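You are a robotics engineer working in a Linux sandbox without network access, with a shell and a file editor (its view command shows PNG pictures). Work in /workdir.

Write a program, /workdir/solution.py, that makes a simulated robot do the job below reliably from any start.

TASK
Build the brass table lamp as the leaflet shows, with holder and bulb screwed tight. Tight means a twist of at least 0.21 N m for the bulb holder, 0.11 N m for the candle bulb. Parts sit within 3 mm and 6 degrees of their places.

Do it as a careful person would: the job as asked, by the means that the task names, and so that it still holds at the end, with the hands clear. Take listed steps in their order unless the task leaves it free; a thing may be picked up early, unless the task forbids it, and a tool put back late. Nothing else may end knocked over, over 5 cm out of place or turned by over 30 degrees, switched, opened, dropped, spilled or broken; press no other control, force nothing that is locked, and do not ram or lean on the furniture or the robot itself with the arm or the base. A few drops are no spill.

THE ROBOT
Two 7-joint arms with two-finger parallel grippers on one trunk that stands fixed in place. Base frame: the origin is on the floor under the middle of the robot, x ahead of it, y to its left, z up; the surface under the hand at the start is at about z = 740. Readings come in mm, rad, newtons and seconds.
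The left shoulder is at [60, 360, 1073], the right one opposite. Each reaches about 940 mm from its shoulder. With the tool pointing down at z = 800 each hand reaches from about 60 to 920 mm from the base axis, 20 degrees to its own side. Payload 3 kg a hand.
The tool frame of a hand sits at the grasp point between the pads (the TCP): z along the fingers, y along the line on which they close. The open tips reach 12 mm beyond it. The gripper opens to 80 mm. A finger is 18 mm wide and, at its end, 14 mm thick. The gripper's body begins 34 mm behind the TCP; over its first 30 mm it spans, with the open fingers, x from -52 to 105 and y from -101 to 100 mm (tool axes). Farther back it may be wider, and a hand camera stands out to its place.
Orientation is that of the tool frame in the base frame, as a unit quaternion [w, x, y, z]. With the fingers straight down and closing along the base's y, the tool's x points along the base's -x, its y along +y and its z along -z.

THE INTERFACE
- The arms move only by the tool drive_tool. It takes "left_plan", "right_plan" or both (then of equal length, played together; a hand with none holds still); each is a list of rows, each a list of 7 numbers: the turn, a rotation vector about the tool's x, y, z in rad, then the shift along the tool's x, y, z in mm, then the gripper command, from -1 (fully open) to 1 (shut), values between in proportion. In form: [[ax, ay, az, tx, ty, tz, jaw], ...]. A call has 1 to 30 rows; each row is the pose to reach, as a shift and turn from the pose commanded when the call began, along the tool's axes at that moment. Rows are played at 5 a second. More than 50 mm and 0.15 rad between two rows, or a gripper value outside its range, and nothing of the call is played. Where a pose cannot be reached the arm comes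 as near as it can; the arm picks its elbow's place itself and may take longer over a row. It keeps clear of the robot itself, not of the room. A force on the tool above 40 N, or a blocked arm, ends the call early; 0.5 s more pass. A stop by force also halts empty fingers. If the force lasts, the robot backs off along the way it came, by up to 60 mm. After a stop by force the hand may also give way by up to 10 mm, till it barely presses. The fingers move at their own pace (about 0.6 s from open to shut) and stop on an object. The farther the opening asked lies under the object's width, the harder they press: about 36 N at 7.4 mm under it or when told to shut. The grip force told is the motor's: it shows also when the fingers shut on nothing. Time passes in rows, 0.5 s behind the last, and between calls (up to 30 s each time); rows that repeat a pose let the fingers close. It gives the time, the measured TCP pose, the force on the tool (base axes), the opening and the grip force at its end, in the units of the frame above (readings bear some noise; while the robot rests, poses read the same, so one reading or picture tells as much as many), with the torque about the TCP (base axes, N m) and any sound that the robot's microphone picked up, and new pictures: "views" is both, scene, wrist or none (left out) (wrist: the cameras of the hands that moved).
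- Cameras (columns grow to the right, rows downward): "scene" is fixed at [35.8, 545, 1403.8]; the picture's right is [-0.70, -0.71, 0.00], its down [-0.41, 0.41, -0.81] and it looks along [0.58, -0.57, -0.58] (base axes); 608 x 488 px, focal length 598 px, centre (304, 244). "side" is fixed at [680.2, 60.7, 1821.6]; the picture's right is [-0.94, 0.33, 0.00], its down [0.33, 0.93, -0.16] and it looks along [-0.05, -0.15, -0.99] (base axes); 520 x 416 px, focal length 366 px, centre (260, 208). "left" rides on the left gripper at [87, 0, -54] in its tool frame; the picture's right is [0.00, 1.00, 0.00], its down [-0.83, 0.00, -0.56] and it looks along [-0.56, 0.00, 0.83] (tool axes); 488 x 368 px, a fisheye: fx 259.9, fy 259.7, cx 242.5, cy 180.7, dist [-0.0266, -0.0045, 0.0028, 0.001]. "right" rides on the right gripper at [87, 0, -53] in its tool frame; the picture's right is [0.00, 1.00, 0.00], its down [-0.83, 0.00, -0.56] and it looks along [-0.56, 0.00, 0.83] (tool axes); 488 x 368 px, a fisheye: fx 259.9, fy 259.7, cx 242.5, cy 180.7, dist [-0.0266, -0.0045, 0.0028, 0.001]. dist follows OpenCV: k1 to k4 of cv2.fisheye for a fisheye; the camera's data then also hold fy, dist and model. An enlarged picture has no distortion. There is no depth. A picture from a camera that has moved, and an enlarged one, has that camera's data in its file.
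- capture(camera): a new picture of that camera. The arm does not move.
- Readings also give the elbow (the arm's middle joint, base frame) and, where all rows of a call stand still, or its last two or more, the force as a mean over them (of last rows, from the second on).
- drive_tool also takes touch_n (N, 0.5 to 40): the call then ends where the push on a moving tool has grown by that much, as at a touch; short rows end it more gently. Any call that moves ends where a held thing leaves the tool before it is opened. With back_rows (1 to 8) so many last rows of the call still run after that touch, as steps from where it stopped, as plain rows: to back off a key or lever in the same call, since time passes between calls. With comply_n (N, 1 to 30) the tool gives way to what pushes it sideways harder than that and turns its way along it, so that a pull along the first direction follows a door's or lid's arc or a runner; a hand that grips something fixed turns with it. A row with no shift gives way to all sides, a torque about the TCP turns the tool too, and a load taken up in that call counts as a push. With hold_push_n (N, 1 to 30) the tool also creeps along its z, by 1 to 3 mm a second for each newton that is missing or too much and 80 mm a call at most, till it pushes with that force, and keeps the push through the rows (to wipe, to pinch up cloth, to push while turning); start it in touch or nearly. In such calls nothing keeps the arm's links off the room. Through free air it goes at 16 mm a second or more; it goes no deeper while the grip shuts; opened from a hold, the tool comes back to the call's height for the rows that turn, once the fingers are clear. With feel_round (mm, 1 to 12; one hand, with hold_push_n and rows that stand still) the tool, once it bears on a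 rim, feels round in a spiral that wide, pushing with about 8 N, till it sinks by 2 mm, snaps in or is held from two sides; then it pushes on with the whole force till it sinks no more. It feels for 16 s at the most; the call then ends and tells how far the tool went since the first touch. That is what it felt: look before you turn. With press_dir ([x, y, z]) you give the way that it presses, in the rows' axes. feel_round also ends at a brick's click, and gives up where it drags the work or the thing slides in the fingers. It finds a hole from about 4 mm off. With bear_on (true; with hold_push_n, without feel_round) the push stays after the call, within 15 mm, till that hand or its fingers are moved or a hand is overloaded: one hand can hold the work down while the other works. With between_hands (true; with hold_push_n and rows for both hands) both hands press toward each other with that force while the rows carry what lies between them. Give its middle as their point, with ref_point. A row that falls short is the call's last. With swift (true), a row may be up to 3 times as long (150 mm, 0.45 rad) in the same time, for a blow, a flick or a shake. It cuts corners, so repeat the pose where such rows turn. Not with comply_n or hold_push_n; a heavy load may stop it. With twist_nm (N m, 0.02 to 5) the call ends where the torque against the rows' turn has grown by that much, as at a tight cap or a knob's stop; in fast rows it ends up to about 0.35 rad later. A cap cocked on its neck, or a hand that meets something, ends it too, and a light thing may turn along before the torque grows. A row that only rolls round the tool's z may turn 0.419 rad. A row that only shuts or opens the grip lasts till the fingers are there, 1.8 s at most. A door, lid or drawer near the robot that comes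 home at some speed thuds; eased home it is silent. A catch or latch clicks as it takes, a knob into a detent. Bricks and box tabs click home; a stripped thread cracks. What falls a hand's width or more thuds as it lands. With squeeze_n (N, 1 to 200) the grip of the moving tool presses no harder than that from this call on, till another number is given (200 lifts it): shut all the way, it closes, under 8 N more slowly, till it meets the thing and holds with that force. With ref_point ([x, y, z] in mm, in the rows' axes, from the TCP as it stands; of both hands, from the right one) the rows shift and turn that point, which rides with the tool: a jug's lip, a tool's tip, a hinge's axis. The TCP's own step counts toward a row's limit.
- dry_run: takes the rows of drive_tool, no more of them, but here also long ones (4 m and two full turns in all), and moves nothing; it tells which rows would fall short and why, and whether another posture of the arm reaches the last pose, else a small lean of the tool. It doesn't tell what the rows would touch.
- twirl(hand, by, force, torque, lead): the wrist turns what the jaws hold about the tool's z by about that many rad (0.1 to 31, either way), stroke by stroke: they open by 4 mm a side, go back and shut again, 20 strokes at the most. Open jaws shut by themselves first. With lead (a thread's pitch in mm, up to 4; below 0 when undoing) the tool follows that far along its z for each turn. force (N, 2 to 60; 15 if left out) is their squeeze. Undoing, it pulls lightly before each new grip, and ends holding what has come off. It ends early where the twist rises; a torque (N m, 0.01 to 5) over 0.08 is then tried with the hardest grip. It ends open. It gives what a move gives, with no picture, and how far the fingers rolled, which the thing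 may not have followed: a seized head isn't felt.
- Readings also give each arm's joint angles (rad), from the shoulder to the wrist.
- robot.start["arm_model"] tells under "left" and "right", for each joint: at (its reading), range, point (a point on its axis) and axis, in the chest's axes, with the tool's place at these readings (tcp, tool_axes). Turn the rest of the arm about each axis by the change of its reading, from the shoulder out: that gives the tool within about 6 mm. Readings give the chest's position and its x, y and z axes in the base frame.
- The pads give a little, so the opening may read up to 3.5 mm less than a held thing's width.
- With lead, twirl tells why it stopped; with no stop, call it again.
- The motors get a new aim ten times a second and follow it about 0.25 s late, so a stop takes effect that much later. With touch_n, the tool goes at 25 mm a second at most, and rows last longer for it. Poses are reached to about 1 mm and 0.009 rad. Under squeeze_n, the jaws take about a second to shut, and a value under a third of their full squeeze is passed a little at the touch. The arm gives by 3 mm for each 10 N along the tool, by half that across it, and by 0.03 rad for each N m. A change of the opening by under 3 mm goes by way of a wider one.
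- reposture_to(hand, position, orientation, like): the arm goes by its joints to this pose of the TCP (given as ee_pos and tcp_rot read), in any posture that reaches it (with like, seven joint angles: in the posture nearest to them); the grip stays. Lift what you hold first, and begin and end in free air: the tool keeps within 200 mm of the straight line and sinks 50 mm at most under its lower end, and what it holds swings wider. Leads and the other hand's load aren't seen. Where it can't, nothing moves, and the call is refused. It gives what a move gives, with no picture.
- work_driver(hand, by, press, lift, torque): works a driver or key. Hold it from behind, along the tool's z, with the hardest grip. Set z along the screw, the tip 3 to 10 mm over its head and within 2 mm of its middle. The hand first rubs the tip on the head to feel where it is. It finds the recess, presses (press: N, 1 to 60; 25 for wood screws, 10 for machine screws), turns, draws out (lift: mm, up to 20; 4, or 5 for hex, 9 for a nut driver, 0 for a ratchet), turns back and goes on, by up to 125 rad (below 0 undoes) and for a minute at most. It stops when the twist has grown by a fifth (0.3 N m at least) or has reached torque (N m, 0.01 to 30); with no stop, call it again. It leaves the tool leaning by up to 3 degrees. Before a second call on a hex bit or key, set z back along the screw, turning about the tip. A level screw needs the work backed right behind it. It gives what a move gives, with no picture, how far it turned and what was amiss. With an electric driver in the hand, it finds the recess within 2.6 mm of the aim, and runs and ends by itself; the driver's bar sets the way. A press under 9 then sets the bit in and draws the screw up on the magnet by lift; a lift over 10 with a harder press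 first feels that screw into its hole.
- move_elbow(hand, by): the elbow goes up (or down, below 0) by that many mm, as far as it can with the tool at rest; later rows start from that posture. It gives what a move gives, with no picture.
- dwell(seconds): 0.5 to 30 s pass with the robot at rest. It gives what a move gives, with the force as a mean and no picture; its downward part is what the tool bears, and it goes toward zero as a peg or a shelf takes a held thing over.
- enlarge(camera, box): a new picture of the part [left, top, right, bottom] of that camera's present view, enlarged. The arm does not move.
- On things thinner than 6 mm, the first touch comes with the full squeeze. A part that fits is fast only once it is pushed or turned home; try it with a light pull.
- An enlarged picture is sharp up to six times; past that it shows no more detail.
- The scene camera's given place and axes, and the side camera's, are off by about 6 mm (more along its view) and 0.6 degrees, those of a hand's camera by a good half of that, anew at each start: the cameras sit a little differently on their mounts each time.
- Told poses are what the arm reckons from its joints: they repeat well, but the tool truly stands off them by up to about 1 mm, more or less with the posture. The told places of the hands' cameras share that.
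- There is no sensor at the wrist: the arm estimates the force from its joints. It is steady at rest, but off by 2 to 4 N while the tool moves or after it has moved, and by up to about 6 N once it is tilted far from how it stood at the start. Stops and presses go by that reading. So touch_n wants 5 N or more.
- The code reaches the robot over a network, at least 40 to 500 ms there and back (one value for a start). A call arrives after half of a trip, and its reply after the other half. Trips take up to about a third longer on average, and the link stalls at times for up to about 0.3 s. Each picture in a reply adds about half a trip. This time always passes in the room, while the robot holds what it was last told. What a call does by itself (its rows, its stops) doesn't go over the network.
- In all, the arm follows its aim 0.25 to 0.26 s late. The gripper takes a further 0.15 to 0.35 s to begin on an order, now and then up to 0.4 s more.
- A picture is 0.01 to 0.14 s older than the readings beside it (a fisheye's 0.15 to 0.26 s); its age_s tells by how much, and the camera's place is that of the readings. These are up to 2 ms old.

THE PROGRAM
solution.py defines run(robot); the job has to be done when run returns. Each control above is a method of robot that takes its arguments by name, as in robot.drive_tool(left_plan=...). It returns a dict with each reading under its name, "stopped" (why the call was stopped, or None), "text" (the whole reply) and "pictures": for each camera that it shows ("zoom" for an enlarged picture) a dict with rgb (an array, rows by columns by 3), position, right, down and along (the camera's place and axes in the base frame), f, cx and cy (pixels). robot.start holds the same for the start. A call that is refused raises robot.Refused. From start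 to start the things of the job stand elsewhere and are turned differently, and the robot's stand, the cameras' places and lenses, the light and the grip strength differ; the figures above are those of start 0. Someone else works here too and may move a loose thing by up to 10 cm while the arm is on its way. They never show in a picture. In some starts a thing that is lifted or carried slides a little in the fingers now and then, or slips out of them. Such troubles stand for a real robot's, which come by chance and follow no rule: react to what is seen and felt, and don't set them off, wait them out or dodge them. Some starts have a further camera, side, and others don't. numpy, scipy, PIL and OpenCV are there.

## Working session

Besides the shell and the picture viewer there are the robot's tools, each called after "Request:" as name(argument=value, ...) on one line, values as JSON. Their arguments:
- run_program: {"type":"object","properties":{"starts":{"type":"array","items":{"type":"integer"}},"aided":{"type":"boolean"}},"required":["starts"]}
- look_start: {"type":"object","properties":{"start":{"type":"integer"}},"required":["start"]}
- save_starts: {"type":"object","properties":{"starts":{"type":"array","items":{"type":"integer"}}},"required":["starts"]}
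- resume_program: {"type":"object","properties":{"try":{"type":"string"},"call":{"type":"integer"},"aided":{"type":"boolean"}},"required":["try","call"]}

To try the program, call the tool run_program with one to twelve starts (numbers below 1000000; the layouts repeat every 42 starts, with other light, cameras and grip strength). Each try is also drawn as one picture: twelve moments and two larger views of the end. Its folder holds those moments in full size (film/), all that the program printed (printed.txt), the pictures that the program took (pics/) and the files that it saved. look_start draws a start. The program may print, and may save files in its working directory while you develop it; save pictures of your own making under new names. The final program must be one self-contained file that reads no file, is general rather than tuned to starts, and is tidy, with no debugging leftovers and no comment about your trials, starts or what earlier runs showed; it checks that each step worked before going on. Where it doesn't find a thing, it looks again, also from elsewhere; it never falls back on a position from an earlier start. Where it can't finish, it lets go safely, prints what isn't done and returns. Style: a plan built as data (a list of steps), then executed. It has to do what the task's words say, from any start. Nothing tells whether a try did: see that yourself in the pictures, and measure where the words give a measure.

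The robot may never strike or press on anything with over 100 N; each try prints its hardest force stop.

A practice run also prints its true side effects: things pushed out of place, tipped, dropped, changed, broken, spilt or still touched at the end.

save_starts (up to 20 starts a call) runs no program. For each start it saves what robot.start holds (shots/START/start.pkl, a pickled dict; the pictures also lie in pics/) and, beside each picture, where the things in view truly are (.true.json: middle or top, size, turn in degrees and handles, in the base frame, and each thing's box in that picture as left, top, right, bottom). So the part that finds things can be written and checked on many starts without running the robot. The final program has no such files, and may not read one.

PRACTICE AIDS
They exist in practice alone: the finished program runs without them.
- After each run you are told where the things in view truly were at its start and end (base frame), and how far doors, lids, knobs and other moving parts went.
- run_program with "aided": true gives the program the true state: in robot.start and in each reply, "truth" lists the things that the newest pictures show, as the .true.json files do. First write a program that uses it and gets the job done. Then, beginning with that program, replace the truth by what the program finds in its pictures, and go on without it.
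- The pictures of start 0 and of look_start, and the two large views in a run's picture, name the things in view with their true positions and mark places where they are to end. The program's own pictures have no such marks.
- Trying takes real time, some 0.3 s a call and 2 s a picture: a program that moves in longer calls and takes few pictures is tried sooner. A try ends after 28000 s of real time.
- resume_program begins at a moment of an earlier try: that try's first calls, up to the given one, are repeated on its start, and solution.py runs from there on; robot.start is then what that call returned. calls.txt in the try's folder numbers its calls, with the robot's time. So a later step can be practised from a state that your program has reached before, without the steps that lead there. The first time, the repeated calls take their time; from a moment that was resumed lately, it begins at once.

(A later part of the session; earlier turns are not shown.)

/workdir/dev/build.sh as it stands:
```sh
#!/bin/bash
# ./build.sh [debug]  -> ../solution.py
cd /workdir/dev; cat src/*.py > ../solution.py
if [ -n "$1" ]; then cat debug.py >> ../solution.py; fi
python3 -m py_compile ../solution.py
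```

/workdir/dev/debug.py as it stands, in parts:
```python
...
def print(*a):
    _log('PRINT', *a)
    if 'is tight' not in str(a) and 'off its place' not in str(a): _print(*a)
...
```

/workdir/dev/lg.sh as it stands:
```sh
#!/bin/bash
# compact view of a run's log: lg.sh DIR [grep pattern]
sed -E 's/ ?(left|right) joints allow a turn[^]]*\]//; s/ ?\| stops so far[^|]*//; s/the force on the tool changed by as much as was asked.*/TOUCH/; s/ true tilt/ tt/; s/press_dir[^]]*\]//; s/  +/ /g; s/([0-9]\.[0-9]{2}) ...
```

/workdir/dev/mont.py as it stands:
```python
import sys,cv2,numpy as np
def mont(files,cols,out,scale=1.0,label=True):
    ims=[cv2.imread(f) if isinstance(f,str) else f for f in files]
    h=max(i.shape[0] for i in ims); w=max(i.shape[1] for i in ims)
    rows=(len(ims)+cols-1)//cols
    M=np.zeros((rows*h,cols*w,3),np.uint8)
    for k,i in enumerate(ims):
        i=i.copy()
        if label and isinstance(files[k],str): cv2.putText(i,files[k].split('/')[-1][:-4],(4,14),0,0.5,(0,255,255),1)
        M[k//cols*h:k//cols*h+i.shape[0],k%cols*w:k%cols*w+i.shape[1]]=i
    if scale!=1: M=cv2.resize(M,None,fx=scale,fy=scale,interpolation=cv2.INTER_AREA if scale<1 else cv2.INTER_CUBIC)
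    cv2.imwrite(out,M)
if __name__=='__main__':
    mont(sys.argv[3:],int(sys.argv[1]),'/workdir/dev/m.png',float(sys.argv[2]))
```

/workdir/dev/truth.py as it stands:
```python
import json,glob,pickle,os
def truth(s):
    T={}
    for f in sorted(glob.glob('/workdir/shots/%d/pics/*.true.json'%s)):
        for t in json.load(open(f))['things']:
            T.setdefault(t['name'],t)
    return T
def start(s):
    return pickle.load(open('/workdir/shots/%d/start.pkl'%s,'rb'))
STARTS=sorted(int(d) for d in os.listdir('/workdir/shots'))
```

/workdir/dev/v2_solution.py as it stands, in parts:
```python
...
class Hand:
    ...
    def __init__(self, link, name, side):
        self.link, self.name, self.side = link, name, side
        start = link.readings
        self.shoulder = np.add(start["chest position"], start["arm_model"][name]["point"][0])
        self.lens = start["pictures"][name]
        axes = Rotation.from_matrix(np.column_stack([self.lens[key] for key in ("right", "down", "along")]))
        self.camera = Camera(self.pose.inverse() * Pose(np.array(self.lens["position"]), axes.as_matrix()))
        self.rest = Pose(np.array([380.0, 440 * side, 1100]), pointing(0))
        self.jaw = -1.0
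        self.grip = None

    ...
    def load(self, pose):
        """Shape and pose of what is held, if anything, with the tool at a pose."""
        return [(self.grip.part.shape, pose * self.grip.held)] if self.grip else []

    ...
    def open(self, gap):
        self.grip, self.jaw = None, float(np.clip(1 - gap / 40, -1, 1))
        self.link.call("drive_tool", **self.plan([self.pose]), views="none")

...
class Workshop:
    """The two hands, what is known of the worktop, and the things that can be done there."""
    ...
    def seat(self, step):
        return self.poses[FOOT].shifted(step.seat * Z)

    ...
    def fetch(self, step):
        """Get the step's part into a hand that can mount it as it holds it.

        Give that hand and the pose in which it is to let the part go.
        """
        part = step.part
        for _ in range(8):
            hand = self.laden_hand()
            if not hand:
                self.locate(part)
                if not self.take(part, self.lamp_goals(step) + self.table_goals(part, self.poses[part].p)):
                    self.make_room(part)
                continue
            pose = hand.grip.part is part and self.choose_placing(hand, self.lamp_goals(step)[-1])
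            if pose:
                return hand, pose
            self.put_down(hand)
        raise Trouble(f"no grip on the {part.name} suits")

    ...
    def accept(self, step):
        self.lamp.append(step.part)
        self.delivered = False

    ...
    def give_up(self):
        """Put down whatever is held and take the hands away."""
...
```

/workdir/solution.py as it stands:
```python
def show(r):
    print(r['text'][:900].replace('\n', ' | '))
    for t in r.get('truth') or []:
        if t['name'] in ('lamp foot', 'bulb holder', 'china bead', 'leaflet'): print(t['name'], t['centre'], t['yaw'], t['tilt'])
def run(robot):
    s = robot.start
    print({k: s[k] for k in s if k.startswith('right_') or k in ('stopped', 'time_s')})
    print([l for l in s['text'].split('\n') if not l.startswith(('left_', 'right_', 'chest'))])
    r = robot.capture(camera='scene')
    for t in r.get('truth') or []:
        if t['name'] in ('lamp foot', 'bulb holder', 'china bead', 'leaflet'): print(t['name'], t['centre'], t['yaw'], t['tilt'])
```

```bash
cd /workdir; cat dev/src/10_geom.py; wc -l runs/028_start178/calls.txt; tail -3 runs/028_start178/calls.txt
```

```text
# --------------------------------------------------------------------------- geometry

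def unit(v):
    v = np.asarray(v, float)
    return v / np.sqrt((v * v).sum(-1, keepdims=True) + 1e-24)


def turn(rotvec):
    return cv2.Rodrigues(np.asarray(rotvec, float))[0]


def rotvec(matrix):
    return Rotation.from_matrix(matrix).as_rotvec()


def angle(a, b):
    """Angle between two directions in degrees."""
    return float(np.degrees(np.arccos(np.clip(unit(a) @ unit(b), -1, 1))))


def heading(degrees):
    return np.array([np.cos(np.radians(degrees)), np.sin(np.radians(degrees)), 0.0])


def tilted(degrees, yaw):
    """The direction that leans so far from straight up, toward a yaw."""
    return np.sin(np.radians(degrees)) * heading(yaw) + np.cos(np.radians(degrees)) * Z


def swing(a, b):
    """The smallest rotation that takes direction a to direction b."""
    axis = np.cross(a, b)
    if np.linalg.norm(axis) < 1e-9:
        axis = np.cross(a, X if abs(a[0]) < 0.9 else Y)
    return turn(unit(axis) * np.radians(angle(a, b)))


def box_distance(points, boxes):
    """Distance from each point to the nearest of some boxes."""
    boxes = np.asarray(boxes)
    outside = np.maximum(np.maximum(boxes[:, ::2] - points[:, None], points[:, None] - boxes[:, 1::2]), 0)
    return np.sqrt((outside ** 2).sum(-1).min(-1))


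def box_depth(boxes, pose):
    """How far some boxes that are given in a frame reach below its origin."""
    boxes = np.asarray(boxes)
    return -np.minimum(boxes[:, ::2] * pose.R[2], boxes[:, 1::2] * pose.R[2]).sum(1).min()


def finger_boxes(gap):
    boxes = []
    for x, inner, outer, back, front in ((9.5, 0, 14, -7, 12), (11, 3, 22, -20, -7), (12, 9, 27, -34, -20)):
        boxes += [(-x, x, gap / 2 + inner, gap / 2 + outer, back, front),
                  (-x, x, -gap / 2 - outer, -gap / 2 - inner, back, front)]
    return boxes


@dataclass(frozen=True, eq=False)
class Pose:
    """A frame: its origin and its axes (columns) in some other frame."""
    p: np.ndarray
    R: np.ndarray

    @staticmethod
    def along(point, axis):
        """The frame at a point with its z along an axis and its y level."""
        z = unit(axis)
        y = unit(np.cross(Z, z)) if np.hypot(*z[:2]) > 1e-9 else Y
        return Pose(np.asarray(point, float), np.column_stack([np.cross(y, z), y, z]))

    @property
    def axis(self):
        return self.R[:, 2]

    def __mul__(self, other):
        return Pose(self.p + self.R @ other.p, self.R @ other.R)

    def inverse(self):
        return Pose(-self.R.T @ self.p, self.R.T)

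    def outward(self, points):
        return np.asarray(points) @ self.R.T + self.p

    def inward(self, points):
        return (np.asarray(points) - self.p) @ self.R

    def shifted(self, by):
        return Pose(self.p + by, self.R)

    def is_near(self, other, distance, degrees):
        miss = self.inverse() * other
        return np.linalg.norm(miss.p) < distance and np.linalg.norm(rotvec(miss.R)) < np.radians(degrees)

    def rolled(self, degrees):
        """Turned about its own z."""
        return Pose(self.p, self.R @ turn(Z * np.radians(degrees)))


class Solid:
    """A solid of revolution about z, given by its closed (r, z) profile, outside to the right."""

    def __init__(self, profile):
        self.profile = np.array(profile, float)
        self.run = np.roll(self.profile, -1, 0) - self.profile
        self.normal = unit(self.run[:, ::-1] * [1, -1])
        self.radius, self.height = self.profile.max(0)
        self.middle = Z * self.height / 2
        corners = np.vstack([self.profile, [[0, 0], [0, self.height]]])
        self.hull = corners[ConvexHull(corners).vertices]
        self.reversible = all((r, self.height - z) in profile for r, z in profile)

    def rings(self, profile, spacing):
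        out = []
        for r, z in profile:
            a = np.linspace(0, 2 * np.pi, int(2 * np.pi * r / spacing) + 1, endpoint=False)
            out.append(np.c_[r * np.cos(a), r * np.sin(a), np.full(len(a), z)])
        return np.vstack(out)

    @cached_property
    def corners(self):
        return self.rings(self.hull, self.radius / 4)

    def surface(self, spacing):
        """Points that cover the surface."""
        line = [p + d * t for p, d in zip(self.profile, self.run)
                for t in np.linspace(0, 1, int(np.linalg.norm(d) / spacing) + 1, endpoint=False)]
        return self.rings(line, min(spacing, self.radius / 4))

    @cached_property
    def skin(self):
        return self.surface(6)

    def flipped(self, pose):
        """The same place, end for end."""
        return Pose.along(pose.outward(2 * self.middle), -pose.axis)

    def depth(self, axis):
        """How far the solid reaches below its origin when its axis points this way."""
        r, z = self.profile.T
        return float(np.max(r * np.hypot(*axis[:2]) - z * axis[2]))

    def resting(self, axis, place, floor):
        """The pose with this axis, the middle over a place and the lowest point on a floor."""
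        origin = np.asarray(place) - axis * self.height / 2
        return Pose.along([*origin[:2], floor + self.depth(axis)], axis)

    @cached_property
    def tipping_tilt(self):
        """The tilt, in degrees, from which it no longer falls back onto its base."""
        return angle(self.hull[self.hull[:, 1] == 0, 0].max() * X + self.middle, Z)

    @cached_property
    def lying_tilts(self):
        """The tilts, in degrees, at which it can lie on its side, the most level first."""
        sides = np.roll(self.hull, -1, 0) - self.hull
        tilts = [angle(dz * X + dr * Z, Z) for corner, (dr, dz) in zip(self.hull, sides)
                 if dz > 12 and 0 < (self.middle[::2] - corner) @ (dr, dz) < dr * dr + dz * dz]
        return sorted(tilts, key=lambda tilt: abs(tilt - 90))

    def stances(self, place):
        """The ways in which it may stand or lie at a place, on the table or on a board."""
        axes = [Z, -Z] + [tilted(tilt, yaw) for tilt in self.lying_tilts for yaw in range(0, 360, 15)]
        return [self.resting(axis, place, TABLE + BOARD / 2) for axis in axes]

    def edges(self, eye):
        """Points and tangents of the contours and creases that are seen from the eye."""
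        rho, bearing = np.hypot(*eye[:2]), np.arctan2(eye[1], eye[0])
        spacing = np.clip(self.radius / 8, 1.5, 5)
        points, tangents, outs = [], [], []
        for i, (r, z) in enumerate(self.profile):
            before, after = self.normal[i - 1], self.normal[i]
            if r > 1 and (before @ after < 0.999):
                a = np.linspace(0, 2 * np.pi, max(int(2 * np.pi * r / spacing), 20), endpoint=False)
                toward = np.c_[rho * np.cos(a - bearing) - r, np.full(len(a), eye[2] - z)]
                fronts = (toward @ before > 0).astype(int) + (toward @ after > 0)
                sharp = before @ after < 0.9
                a = a[(fronts == 1) | (sharp & (fronts == 2))]
                radial = np.c_[np.cos(a), np.sin(a), 0 * a]
                points.append(radial * r + Z * z)
                tangents.append(np.cross(Z, radial))
                out = unit(before + after)
                outs.append(radial * out[0] + Z * out[1])
            dr, dz = self.run[i]
            grazing = after[0] * r + after[1] * (z - eye[2])
            if r + dr / 2 > 1 and abs(grazing) < abs(after[0]) * rho:
                count = int(np.hypot(dr, dz) / spacing + 0.5)
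                t = ((np.arange(count) + 0.5) / max(count, 1))[:, None]
                for side in (-1, 1):
                    a = bearing + side * np.arccos(grazing / (after[0] * rho))
                    radial = np.array([np.cos(a), np.sin(a), 0])
                    points.append(radial * (r + dr * t) + Z * (z + dz * t))
                    tangents.append(np.tile(unit(radial * dr + Z * dz), (count, 1)))
                    outs.append(np.tile(radial * after[0] + Z * after[1], (count, 1)))
        points, tangents, outs = map(np.vstack, (points, tangents, outs))
        seen = ~self.hides(points + 0.15 * outs, eye)
        return points[seen], tangents[seen]

    def hides(self, points, eye):
        """Whether the surface lies between each point and the eye."""
        ray = eye - points
        nr, nz = self.normal.T
        level = (self.normal * self.profile).sum(1) - np.outer(points[:, 2], nz)
        slope = np.outer(ray[:, 2], nz)
        a = np.outer((ray[:, :2] ** 2).sum(1), nr ** 2) - slope ** 2
        b = np.outer((ray[:, :2] * points[:, :2]).sum(1), nr ** 2) + level * slope
        c = np.outer((points[:, :2] ** 2).sum(1), nr ** 2) - level ** 2
        square = np.where(np.abs(nr) < 1e-9, 0, b * b - a * c)
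        hit = np.zeros(len(points), bool)
        for side in (-1, 1):
            t = (-b + side * np.sqrt(np.maximum(square, 0))) / np.where(np.abs(a) < 1e-12, 1e-12, a)
            at = points[:, None] + t[..., None] * ray[:, None]
            offset = np.stack([np.hypot(at[..., 0], at[..., 1]), at[..., 2]], -1) - self.profile
            along = (offset * self.run).sum(-1) / (self.run ** 2).sum(-1)
            on = np.abs((offset * self.normal).sum(-1)) < 0.01
            hit |= ((square >= 0) & (t > 0) & (t < 1) & on & (along >= 0) & (along <= 1)).any(1)
        return hit


class Upright(Solid):
    """A solid that always stands on the table."""

    def stances(self, place):
        return [self.resting(Z, place, TABLE)]


class Sheet:
    """A thing that is known by one flat four-sided face, with pegs (x, y, radius, top) on it."""

    def __init__(self, corners, pegs=()):
        self.corners = np.array(corners, float)
        self.pegs = pegs
        self.middle = self.corners.mean(0)
        self.radius = np.linalg.norm(self.corners - self.middle, axis=1).max()
        self.height = self.corners[:, 2].max()

    @cached_property
    def skin(self):
        a, b, _, d = self.corners
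        u, v = (np.linspace(0, 1, int(np.linalg.norm(end - a) / 6) + 1) for end in (b, d))
        face = (a + u[:, None, None] * (b - a) + v[None, :, None] * (d - a)).reshape(-1, 3)
        pegs = [heading(around) * r + [x, y, z] for x, y, r, top in self.pegs
                for around in range(0, 360, 30) for z in (top, top - 6)]
        return np.vstack([face, *pegs])

    def stances(self, place):
        turns = [turn(Z * np.radians(yaw)) for yaw in range(-42, 43, 6)]
        return [Pose(np.r_[(place - R @ self.middle)[:2], TABLE], R) for R in turns]

    def edges(self, _eye):
        run = np.roll(self.corners, -1, 0) - self.corners
        t = np.linspace(0.03, 0.97, 30)[:, None, None]
        return (self.corners + t * run).reshape(-1, 3), np.tile(unit(run), (30, 1))
436 runs/028_start178/calls.txt
434 906.1 s drive_tool
435 908.9 s drive_tool
436 911.0 s reposture_to
```

```bash
cd /workdir/dev; cat > res.py <<'E'

# ================= resume harness: the first DONE steps count as done
DONE, UPTO = 2, 3
def _run(robot):
    w = Workshop(robot)
    w.lamp = [FOOT] + [s.part for s in PLAN[1:1 + DONE]]
    lamp, w.lamp = w.lamp, [FOOT]
    w.do(PLAN[0])
    for s in PLAN[1:1 + DONE]:
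        w.poses[s.part] = w.seat(s); w.accept(s)
    pickle.dump({t.name: (p.p, p.R) for t, p in w.poses.items()}, open('poses.pkl', 'wb'))
    for s in PLAN[1 + DONE:UPTO + 1]:
        if not w.do(s): return w.give_up()
E
./build.sh debug; cat res.py >> ../solution.py; sed -i 's/for _ in range(8):\n            try/XX/' ../solution.py; python3 - <<'E'
s=open('/workdir/solution.py').read()
s=s.replace("for _ in range(8):\n            try:","for _ in range(1):\n            try:")
open('/workdir/solution.py','w').write(s)
E
```

```text
(no output)
```

Request:
resume_program(try="028_start178", call=436, aided=true)

```text
start 178: the program ran to its end; ended at 911 s after 0 calls; force stops 0; side effects: none; picture: runs/031_start178/film.png
truly, at the start (base frame, mm): lamp foot middle [661.0, -77.0, 821.0], turned 1.0 degrees; lamp collar middle [445.0, 17.0, 751.0], turned -10.0 degrees; fluted column middle [676.0, 102.0, 778.0], turned -27.0 degrees; china bead middle [769.0, 38.0, 753.0], turned 53.0 degrees; wooden sleeve middle [762.0, -99.0, 750.0], turned -144.0 degrees; brass cup middle [458.0, -328.0, 747.0], turned 114.0 degrees; glass chimney middle [402.0, -83.0, 796.0], turned -125.0 degrees; pleated shade middle [692.0, -390.0, 797.0], turned 79.0 degrees; bulb holder middle [382.0, -321.0, 760.0], turned 118.0 degrees; candle bulb middle [497.0, -73.0, 775.0], turned 78.0 degrees; parts board middle [663.0, -303.0, 754.0], turned -92.0 degrees; peg board middle [622.0, 96.0, 751.0], turned -92.0 degrees
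truly, at the end (base frame, mm): lamp foot middle [661.0, -77.0, 821.0], turned 1.0 degrees; lamp collar middle [661.0, -77.0, 775.0], turned 0.0 degrees; fluted column middle [661.0, -76.0, 814.0], turned -26.0 degrees; china bead middle [846.0, -53.0, 758.0], turned 28.0 degrees; wooden sleeve middle [352.0, 53.0, 750.0], turned -124.0 degrees; brass cup middle [458.0, -328.0, 747.0], turned 114.0 degrees; glass chimney middle [402.0, -83.0, 796.0], turned -125.0 degrees; pleated shade middle [692.0, -390.0, 797.0], turned 79.0 degrees; bulb holder middle [382.0, -321.0, 760.0], turned 118.0 degrees; candle bulb middle [497.0, -73.0, 775.0], turned 78.0 degrees
CRASH ^^^^^^^^
  File "solution.py", line 823, in __init__
    self.lens = start["pictures"][name]
                ~~~~~~~~~~~~~~~~~^^^^^^
KeyError: 'left'
```

```bash
cd /workdir/dev; python3 - <<'E'
import truth
s=truth.start(10); pts={h:list(map(float,s['arm_model'][h]['point'][0])) for h in ('left','right')}; print(pts, s['chest position'])
r=open('res.py').read()
r=r.replace("    w = Workshop(robot)\n","""    st = robot.start = dict(robot.start)
    st['pictures'] = {h: robot.capture(camera=h)['pictures'][h] for h in ('left', 'right')}
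    st.setdefault('arm_model', {h: dict(point=[p]) for h, p in %r.items()})
    w = Workshop(robot)
""" % pts)
open('res.py','w').write(r)
E
./build.sh debug; cat res.py >> ../solution.py; python3 - <<'E'
s=open('/workdir/solution.py').read()
s=s.replace("for _ in range(8):\n            try:","for _ in range(1):\n            try:")
open('/workdir/solution.py','w').write(s)
E
```

```text
{'left': [60.0, 360.0, 0.0], 'right': [60.0, -360.0, 0.0]} [0.0, 0.1, 1072.8]
```

Request:
resume_program(try="028_start178", call=436, aided=true)

```text
start 178: the program ran to its end; ended at 1106 s after 92 calls; force stops 0; side effects: none; picture: runs/032_start178/film.png
truly, at the start (base frame, mm): lamp foot middle [661.0, -77.0, 821.0], turned 1.0 degrees; lamp collar middle [445.0, 17.0, 751.0], turned -10.0 degrees; fluted column middle [676.0, 102.0, 778.0], turned -27.0 degrees; china bead middle [769.0, 38.0, 753.0], turned 53.0 degrees; wooden sleeve middle [762.0, -99.0, 750.0], turned -144.0 degrees; brass cup middle [458.0, -328.0, 747.0], turned 114.0 degrees; glass chimney middle [402.0, -83.0, 796.0], turned -125.0 degrees; pleated shade middle [692.0, -390.0, 797.0], turned 79.0 degrees; bulb holder middle [382.0, -321.0, 760.0], turned 118.0 degrees; candle bulb middle [497.0, -73.0, 775.0], turned 78.0 degrees; parts board middle [663.0, -303.0, 754.0], turned -92.0 degrees; peg board middle [622.0, 96.0, 751.0], turned -92.0 degrees
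truly, at the end (base frame, mm): lamp foot middle [661.0, -77.0, 821.0], turned 1.0 degrees; lamp collar middle [661.0, -77.0, 775.0], turned 0.0 degrees; fluted column middle [661.0, -76.0, 814.0], turned -26.0 degrees; china bead middle [846.0, -53.0, 758.0], turned 28.0 degrees; wooden sleeve middle [352.0, 53.0, 750.0], turned -124.0 degrees; brass cup middle [458.0, -328.0, 747.0], turned 114.0 degrees; glass chimney middle [402.0, -83.0, 796.0], turned -125.0 degrees; pleated shade middle [692.0, -390.0, 797.0], turned 79.0 degrees; bulb holder middle [382.0, -321.0, 760.0], turned 118.0 degrees; candle bulb middle [497.0, -73.0, 775.0], turned 78.0 degrees
Slide the bead on: there is no way to take the bead.
```

```bash
cd /workdir; dev/lg.sh runs/032_start178 'identify|pick|dry|PRINT|leaflet' 200 | tail -20; python3 - <<'E'
import pickle, numpy as np
np.set_printoptions(precision=1, suppress=True)
for k,(p,R) in pickle.load(open('/workdir/runs/032_start178/poses.pkl','rb')).items(): print(k,p,np.degrees(np.arctan2(R[1,0],R[0,0])).round(), R[:,2])
E
ls runs/032_start178/pics | grep zoom.png | tail -4
```

```text
 18 941.8 sightings 1.1s score 0.63 leaflet at [ 922. -160. 872.5] tilt 0.0 | err [-25. 4. -0.5] tt 0
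 18 941.8 fit_pose 0.1s score 0.61 leaflet at [ 951. -166.9 872.5] tilt 0.0 | err [ 4. -2.9 -0.5] tt 0
 72 1038.6 sightings 1.9s score 0.65 leaflet at [ 922. -158. 872.5] tilt 0.0 | err [-25. 6. -0.5] tt 0
 72 1038.6 fit_pose 0.1s score 0.64 leaflet at [ 949.2 -166. 872.5] tilt 0.0 | err [ 2.2 -2. -0.5] tt 0
 86 1080.7 identify 6.8s score 0.57 bead at [846.4 -53.5 757.8] tilt 118.2 | err [ 0.4 -0.5 -0.2] tt 118
 86 1080.7 match_outline 0.2s score 0.14 leaflet at [ 949.2 -166. 872.5] tilt 0.0 | err [ 2.2 -2. -0.5] tt 0
 86 1080.7 sightings 0.2s score 0.38 leaflet at [ 950. -138. 872.5] tilt 0.0 | err [ 3. 26. -0.5] tt 0
 86 1080.7 fit_pose 0.0s score 0.10 leaflet at [ 958.3 -139.9 872.5] tilt 0.0 | err [11.3 24.1 -0.5] tt 0
 86 1080.7 fit_pose 0.0s score 0.61 leaflet at [ 950.5 -154.1 872.5] tilt 0.0 | err [ 3.5 9.9 -0.5] tt 0
 86 1080.7 fit_pose 0.0s score 0.51 leaflet at [ 949.7 -156.5 873.6] tilt 0.1 | err [2.7 7.5 0.6] tt 0
 86 1080.7 fit_pose 0.0s score 0.55 leaflet at [ 949.4 -158.3 873.6] tilt 0.1 | err [2.4 5.7 0.6] tt 0
 86 1080.7 pick none 1.9s
 86 1080.7 pick none 1.6s
 86 1080.7 pick none 1.7s
 86 1080.7 PRINT Slide the bead on: there is no way to take the bead.
foot [661.  -76.4 740. ] 0.0 [0. 0. 1.]
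leaflet [ 853.  -157.9  740. ] -5.0 [ 0. -0.  1.]
peg board [621.4  94.7 740. ] -2.0 [-0. -0.  1.]
parts board [ 662.4 -303.   740. ] -2.0 [-0.  0.  1.]
shade [ 696.4 -395.5  745. ] 0.0 [0. 0. 1.]
cup [ 458. -328.  760.] 180.0 [-0. -0. -1.]
chimney [402.9 -82.3 745. ] 0.0 [0. 0. 1.]
bulb [496.8 -73.2 815. ] 180.0 [-0. -0. -1.]
bulb holder [ 389.6 -296.7  759.7] -105.0 [-0.3 -1.   0. ]
bead [856.  -56.6 762.9] 165.0 [-1.   0.3  0. ]
sleeve [352.8  53.4 745. ] 0.0 [0. 0. 1.]
collar [661.  -76.4 764. ] 0.0 [0. 0. 1.]
column [661.  -76.4 786. ] 0.0 [0. 0. 1.]
544_zoom.png
570_zoom.png
574_zoom.png
578_zoom.png
```

```bash
cd /workdir; python3 dev/mont.py 3 0.8 runs/032_start178/pics/{570,574,578}_zoom.png $(ls runs/032_start178/pics/57*_{left,right}.png 2>/dev/null | tail -3)
```

```text
(no output)
```

View /workdir/dev/m.png

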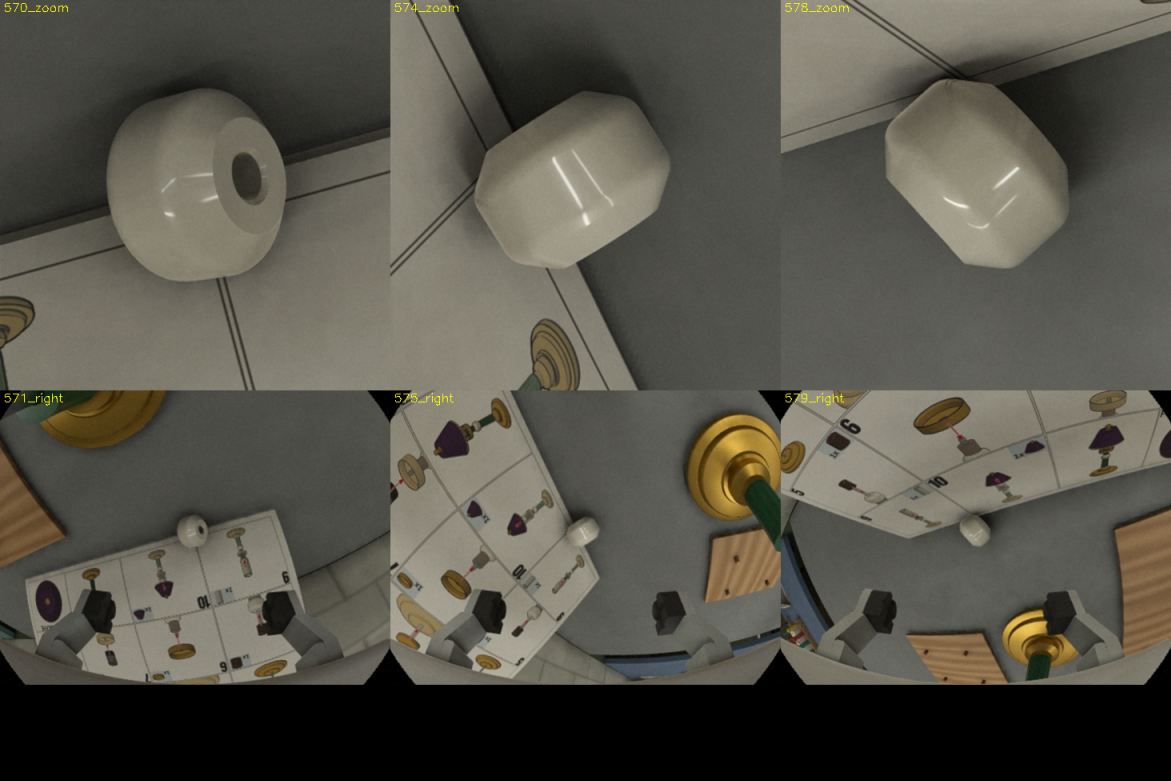

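```bash
cd /workdir/dev; grep -n -A26 "^def fit_held" src/*.py; grep -n -B1 -A12 "^def free\|^def keeping\|^def standing" src/*.py | head -70; cat fake.py | head -30; cat dv.py; cat sub.py; cat cs.py | head -40
```

```text
src/30_find.py:162:def fit_held(views, shape, expected, tool):
src/30_find.py-163-    """The pose of a part between the pads, which may have slid and swung from where it is expected."""
src/30_find.py-164-    across = tool.R[:, 1]
src/30_find.py-165-
src/30_find.py-166-    def slack(pose):
src/30_find.py-167-        shift = expected.outward(shape.middle) - pose.outward(shape.middle)
src/30_find.py-168-        swung = np.cross(pose.axis, expected.axis)
src/30_find.py-169-        rows = np.diag([0.3] * 3 + [15] * 3)
src/30_find.py-170-        return rows, rows @ np.r_[shift, swung]
src/30_find.py-171-
src/30_find.py-172-    starts = [Pose(tool.p - slid * Z, turn(across * swung)) * expected.shifted(-tool.p)
src/30_find.py-173-              for swung in (0, -0.15, 0.15) for slid in (0, 5)]
src/30_find.py-174-    return best_of(fit_pose(views, shape, pose, ROUGH + FINE, slack) for pose in starts)
src/30_find.py-175-
src/30_find.py-176-
src/30_find.py-177-def fit_mounted(views, shape, seat, screens):
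src/30_find.py-178-    """The pose of a part that should sit at a place on the lamp, but may have stuck higher up."""
src/30_find.py-179-    fit = fit_pose(views, shape, seat, ROUGH + FINE, free, screens)
src/30_find.py-180-    if fit.score > RECOGNISED + 0.1:
src/30_find.py-181-        return fit
src/30_find.py-182-    lifts = np.arange(0, max(TABLE + ROD_TOP - seat.p[2], 0) + 20, 6)
src/30_find.py-183-    return best_of([fit] + [fit_pose(views, shape, seat.shifted(lift * Z), (6,) + ROUGH + FINE, free, screens)
src/30_find.py-184-                            for lift in lifts])
src/20_view.py-186-
src/20_view.py:187:def free(_pose):
src/20_view.py-188-    """No further conditions."""
src/20_view.py-189-    return np.zeros((0, 6)), np.zeros(0)
src/20_view.py-190-
src/20_view.py-191-
src/20_view.py:192:def standing(height, firmness=30.0):
src/20_view.py-193-    """Conditions for a thing that stands level with its origin at a height."""
src/20_view.py-194-    def slack(pose):
src/20_view.py-195-        rows = np.diag([0, 0, firmness, 3000, 3000, 0])
src/20_view.py-196-        return rows, rows @ np.r_[0, 0, height - pose.p[2], np.cross(pose.axis, Z)]
src/20_view.py-197-    return slack
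src/20_view.py-198-
src/20_view.py-199-
src/20_view.py-200-def fit_mount(views, poses):
src/20_view.py-201-    """The camera's true place on the hand, from where each view sees the same upright thing."""
src/20_view.py-202-    told = views[0].source.mount
src/20_view.py-203-    seen = [view.camera.inverse() * pose for view, pose in zip(views, poses)]
src/20_view.py-204-
--
src/30_find.py-153-
src/30_find.py:154:def keeping(known):
src/30_find.py-155-    """Conditions for a part that has the height and the axis of a known pose."""
src/30_find.py-156-    def slack(pose):
src/30_find.py-157-        rows = np.diag([0, 0, 2, 300, 300, 300])
src/30_find.py-158-        return rows, rows @ np.r_[0, 0, known.p[2] - pose.p[2], np.cross(pose.axis, known.axis)]
src/30_find.py-159-    return slack
src/30_find.py-160-
src/30_find.py-161-
src/30_find.py-162-def fit_held(views, shape, expected, tool):
src/30_find.py-163-    """The pose of a part between the pads, which may have slid and swung from where it is expected."""
src/30_find.py-164-    across = tool.R[:, 1]
src/30_find.py-165-
src/30_find.py-166-    def slack(pose):
--
src/50_plan.py-197-
src/50_plan.py:198:def free_places(part, obstacles, bounds, near):
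src/50_plan.py-199-    """A few places on the bare table, in reach of both arms, with room round them, and a cost for each."""
src/50_plan.py-200-    grid = level_grid(np.arange(340, 721, 10.0), np.arange(-320, 321, 10.0), TABLE).reshape(-1, 3)
src/50_plan.py-201-    size = max(part.shape.radius, part.shape.middle[2])
src/50_plan.py-202-    room = cKDTree(obstacles.points[:, :2]).query(grid[:, :2])[0] - size
src/50_plan.py-203-    cost = np.exp((60 - room) / 25) + np.linalg.norm(grid - near, axis=1) / 400 + np.abs(grid[:, 1]) / 200
src/50_plan.py-204-    cost[(room < 12) | ~within(bounds, grid, size + 60)] = np.inf
src/50_plan.py-205-    places = []
src/50_plan.py-206-    while len(places) < 6 and cost.min() < np.inf:
src/50_plan.py-207-        places.append((cost.min(), grid[cost.argmin()]))
src/50_plan.py-208-        cost[np.linalg.norm(grid - places[-1][1], axis=1) < 70] = np.inf
src/50_plan.py-209-    return places
src/50_plan.py-210-
# offline check of the planner on the true layouts (no pictures, no dry_run)
from dv import *
NAMES={FOOT:'lamp foot',COLLAR:'lamp collar',COLUMN:'fluted column',BEAD:'china bead',SLEEVE:'wooden sleeve',CUP:'brass cup',HOLDER:'bulb holder',BULB:'candle bulb',CHIMNEY:'glass chimney',SHADE:'pleated shade',LEAFLET:'leaflet',PARTS_BOARD:'parts board',PEG_BOARD:'peg board'}
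def true_pose(th,t):
    c=np.array(t['centre'],float)
    if isinstance(th.shape,Sheet):
        R=turn(Z*np.radians(t['yaw']+90)); return Pose(np.r_[(c-R@th.shape.middle)[:2],TABLE],R)
    if th is FOOT: return Pose.along([*c[:2],TABLE],Z)
    a=turn(heading(t['yaw'])*np.radians(t['tilt']))@Z if t['tilt']>45 else Z
    if t['tilt']>45: return th.shape.resting(a,c,TABLE if c[2]-th.shape.radius<745 else TABLE+10)
    return Pose.along(c-a*th.shape.height/2+(3*Z if t['tilt'] else 0),a)
# dev helpers: load the program's source and saved views
import glob,json,sys,os,time
sys.path.insert(0,'/workdir/dev')
exec(''.join(open(f).read() for f in sorted(glob.glob('/workdir/dev/src/*.py'))))
from truth import truth,start
from mont import mont
np.set_printoptions(precision=2,suppress=True,linewidth=170)
def _q(q): return Rotation.from_quat([q[1],q[2],q[3],q[0]]).as_matrix()
import functools
@functools.cache
def told_mount(st,h):
    S=start(st); d=S['pictures'][h]
    return Pose(np.array(S[h+'_ee_pos']),_q(S[h+'_tcp_rot'])).inverse()*Pose(np.array(d['position']),Rotation.from_matrix(np.array([d['right'],d['down'],d['along']]).T).as_matrix())
def loadview(path,hand=None,mount=None):
    d=json.load(open(path+'.json')); d['rgb']=cv2.imread(path+'.png')[:,:,::-1].copy(); s=d['state']
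    if hand is None: hand=min(('left','right'),key=lambda h:abs(np.linalg.norm(np.array(s[h+'_ee_pos'])-d['position'])-102))
    tool=Pose(np.array(s[hand+'_ee_pos']),_q(s[hand+'_tcp_rot']))
    cam=Pose(np.array(d['position']),Rotation.from_matrix(np.array([d['right'],d['down'],d['along']]).T).as_matrix())
    told=told_mount(int(path.split('_start')[1].split('/')[0]),hand)
    v=View(d,Camera(told) if mount is None else mount[hand],tool,s[hand+'_finger_gap']); v.hand=hand; v.state=s
    return v
def draw(view,items,k=1,box=None):
    im=cv2.resize(view.rgb[:,:,::-1],None,fx=k,fy=k,interpolation=cv2.INTER_CUBIC)
    for shape,pose in items:
        p,t=shape.edges(pose.inward(view.camera.p)); p=pose.outward(p); uv=view.project(p); ok=view.sees(p,uv)
        for q,o in zip(uv,ok):
            if abs(q).max()<1e4: cv2.circle(im,(int((q[0]*k-.5)*16),int((q[1]*k-.5)*16)),14,(0,0,255) if o else (255,128,0),-1,cv2.LINE_AA,4)
    return im
import pickle
def mounts(s):
    M=pickle.load(open('/workdir/dev/mounts.pkl','rb')); return {h:Camera(Pose(*M[s,h]) if (s,h) in M else told_mount(s,h)) for h in('left','right')}
def crop(view,im,shape,pose,k=1,size=400,pad=1.25):
    uv=view.project(pose.outward(shape.corners))*k; c=(uv.max(0)+uv.min(0))/2; w=(uv.max(0)-uv.min(0)).max()*pad
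    A=np.array([[size/w,0,size/2-c[0]*size/w],[0,size/w,size/2-c[1]*size/w]]); return cv2.warpAffine(im,A,(size,size),flags=cv2.INTER_CUBIC)

def robust(match, reach):
    return np.sqrt(match.weights / (1 + (match.misses / (0.6 * reach)) ** 2))
SURV={int(d.split('start')[1]):d for d in sorted(glob.glob('/workdir/runs/01[34]_start*'))}
def survey_views(s,pre='s'):
    M=mounts(s); vs=[loadview('%s/%s%d_%s'%(SURV[s],pre,i,h),h,M) for i in range(4) for h in('left','right')]
    for h in M: M[h].grey=table_grey([v for v in vs if v.hand==h])
    return vs
def sub(f,a,b,n=1):
    s=open('/workdir/dev/src/'+f).read(); assert s.count(a)>=1,(f,a); open('/workdir/dev/src/'+f,'w').write(s.replace(a,b) if n==0 else s.replace(a,b,n))
def between(f,a,b,new):
    s=open('/workdir/dev/src/'+f).read(); i=s.index(a); j=s.index(b,i+1) if b else len(s); open('/workdir/dev/src/'+f,'w').write(s[:i]+new+s[j:])
# load the cases of a debug run
from dv import *
ALL={t.name:t for t in (FOOT,LEAFLET,PARTS_BOARD,PEG_BOARD)+PARTS}
@functools.cache
def picmap(d):
    ns=[int(l.split()[0]) for l in open(d+'/calls.txt') if l.split()[-1] in('capture','enlarge')]
    fs=sorted((f for f in glob.glob(d+'/pics/*.png') if '/000_' not in f),key=lambda f:int(os.path.basename(f).split('_')[0]))
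    assert len(ns)==len(fs),(len(ns),len(fs)); return dict(zip(ns,fs))
def unpack(x,d):
    k,v=x
    if k=='View':
        f=[picmap(d)[v['n']]]
        pic=dict(v['pic'],rgb=cv2.imread(f[0])[:,:,::-1].copy())
        w=View(pic,Camera(Pose(*v['mount']),v['grey']),Pose(*v['tool']),v['gap']); w.hand=v['hand']; w.n=v['n']; w.file=f[0]; return w
    if k=='Pose': return Pose(*v)
    if k=='Fit': return Fit(Pose(*v[:2]),v[2])
    if k=='Thing': return ALL[v]
    if k=='Shape': return ALL[v].shape
    if k=='List': return [unpack(y,d) for y in v]
    return v
def cases(run,st,kind=None,thing=None,ctx=None):
    d='/workdir/runs/%03d_start%d'%(run,st)
    for c in pickle.load(open(d+'/cases.pkl','rb')):
        if kind and c['kind']!=kind or thing and c['thing']!=thing or ctx and ctx not in c['ctx']: continue
        c['a']=unpack(c['args'],d); c['r']=unpack(c['result'],d); c['st']=st; yield c
def show(items,cols=4,size=300,name='m.png'):
    """items: (view, shape, pose, text)"""
    ims=[]
    for v,sh,p,t in items:
        im=draw(v,[(sh,p)] if p is not None else []); im=cv2.resize(im,(size,size*im.shape[0]//im.shape[1]),interpolation=cv2.INTER_AREA)
        im=cv2.copyMakeBorder(im,0,size-im.shape[0],0,0,cv2.BORDER_CONSTANT); cv2.putText(im,str(t),(3,14),0,.45,(0,255,255),1); ims.append(im)
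    while len(ims)%cols: ims.append(np.zeros_like(ims[0]))
    cv2.imwrite('/workdir/dev/'+name,np.vstack([np.hstack(ims[i:i+cols]) for i in range(0,len(ims),cols)]))
R19=(0,2,3,4,5,9,16,18,22,25,32,36)
```

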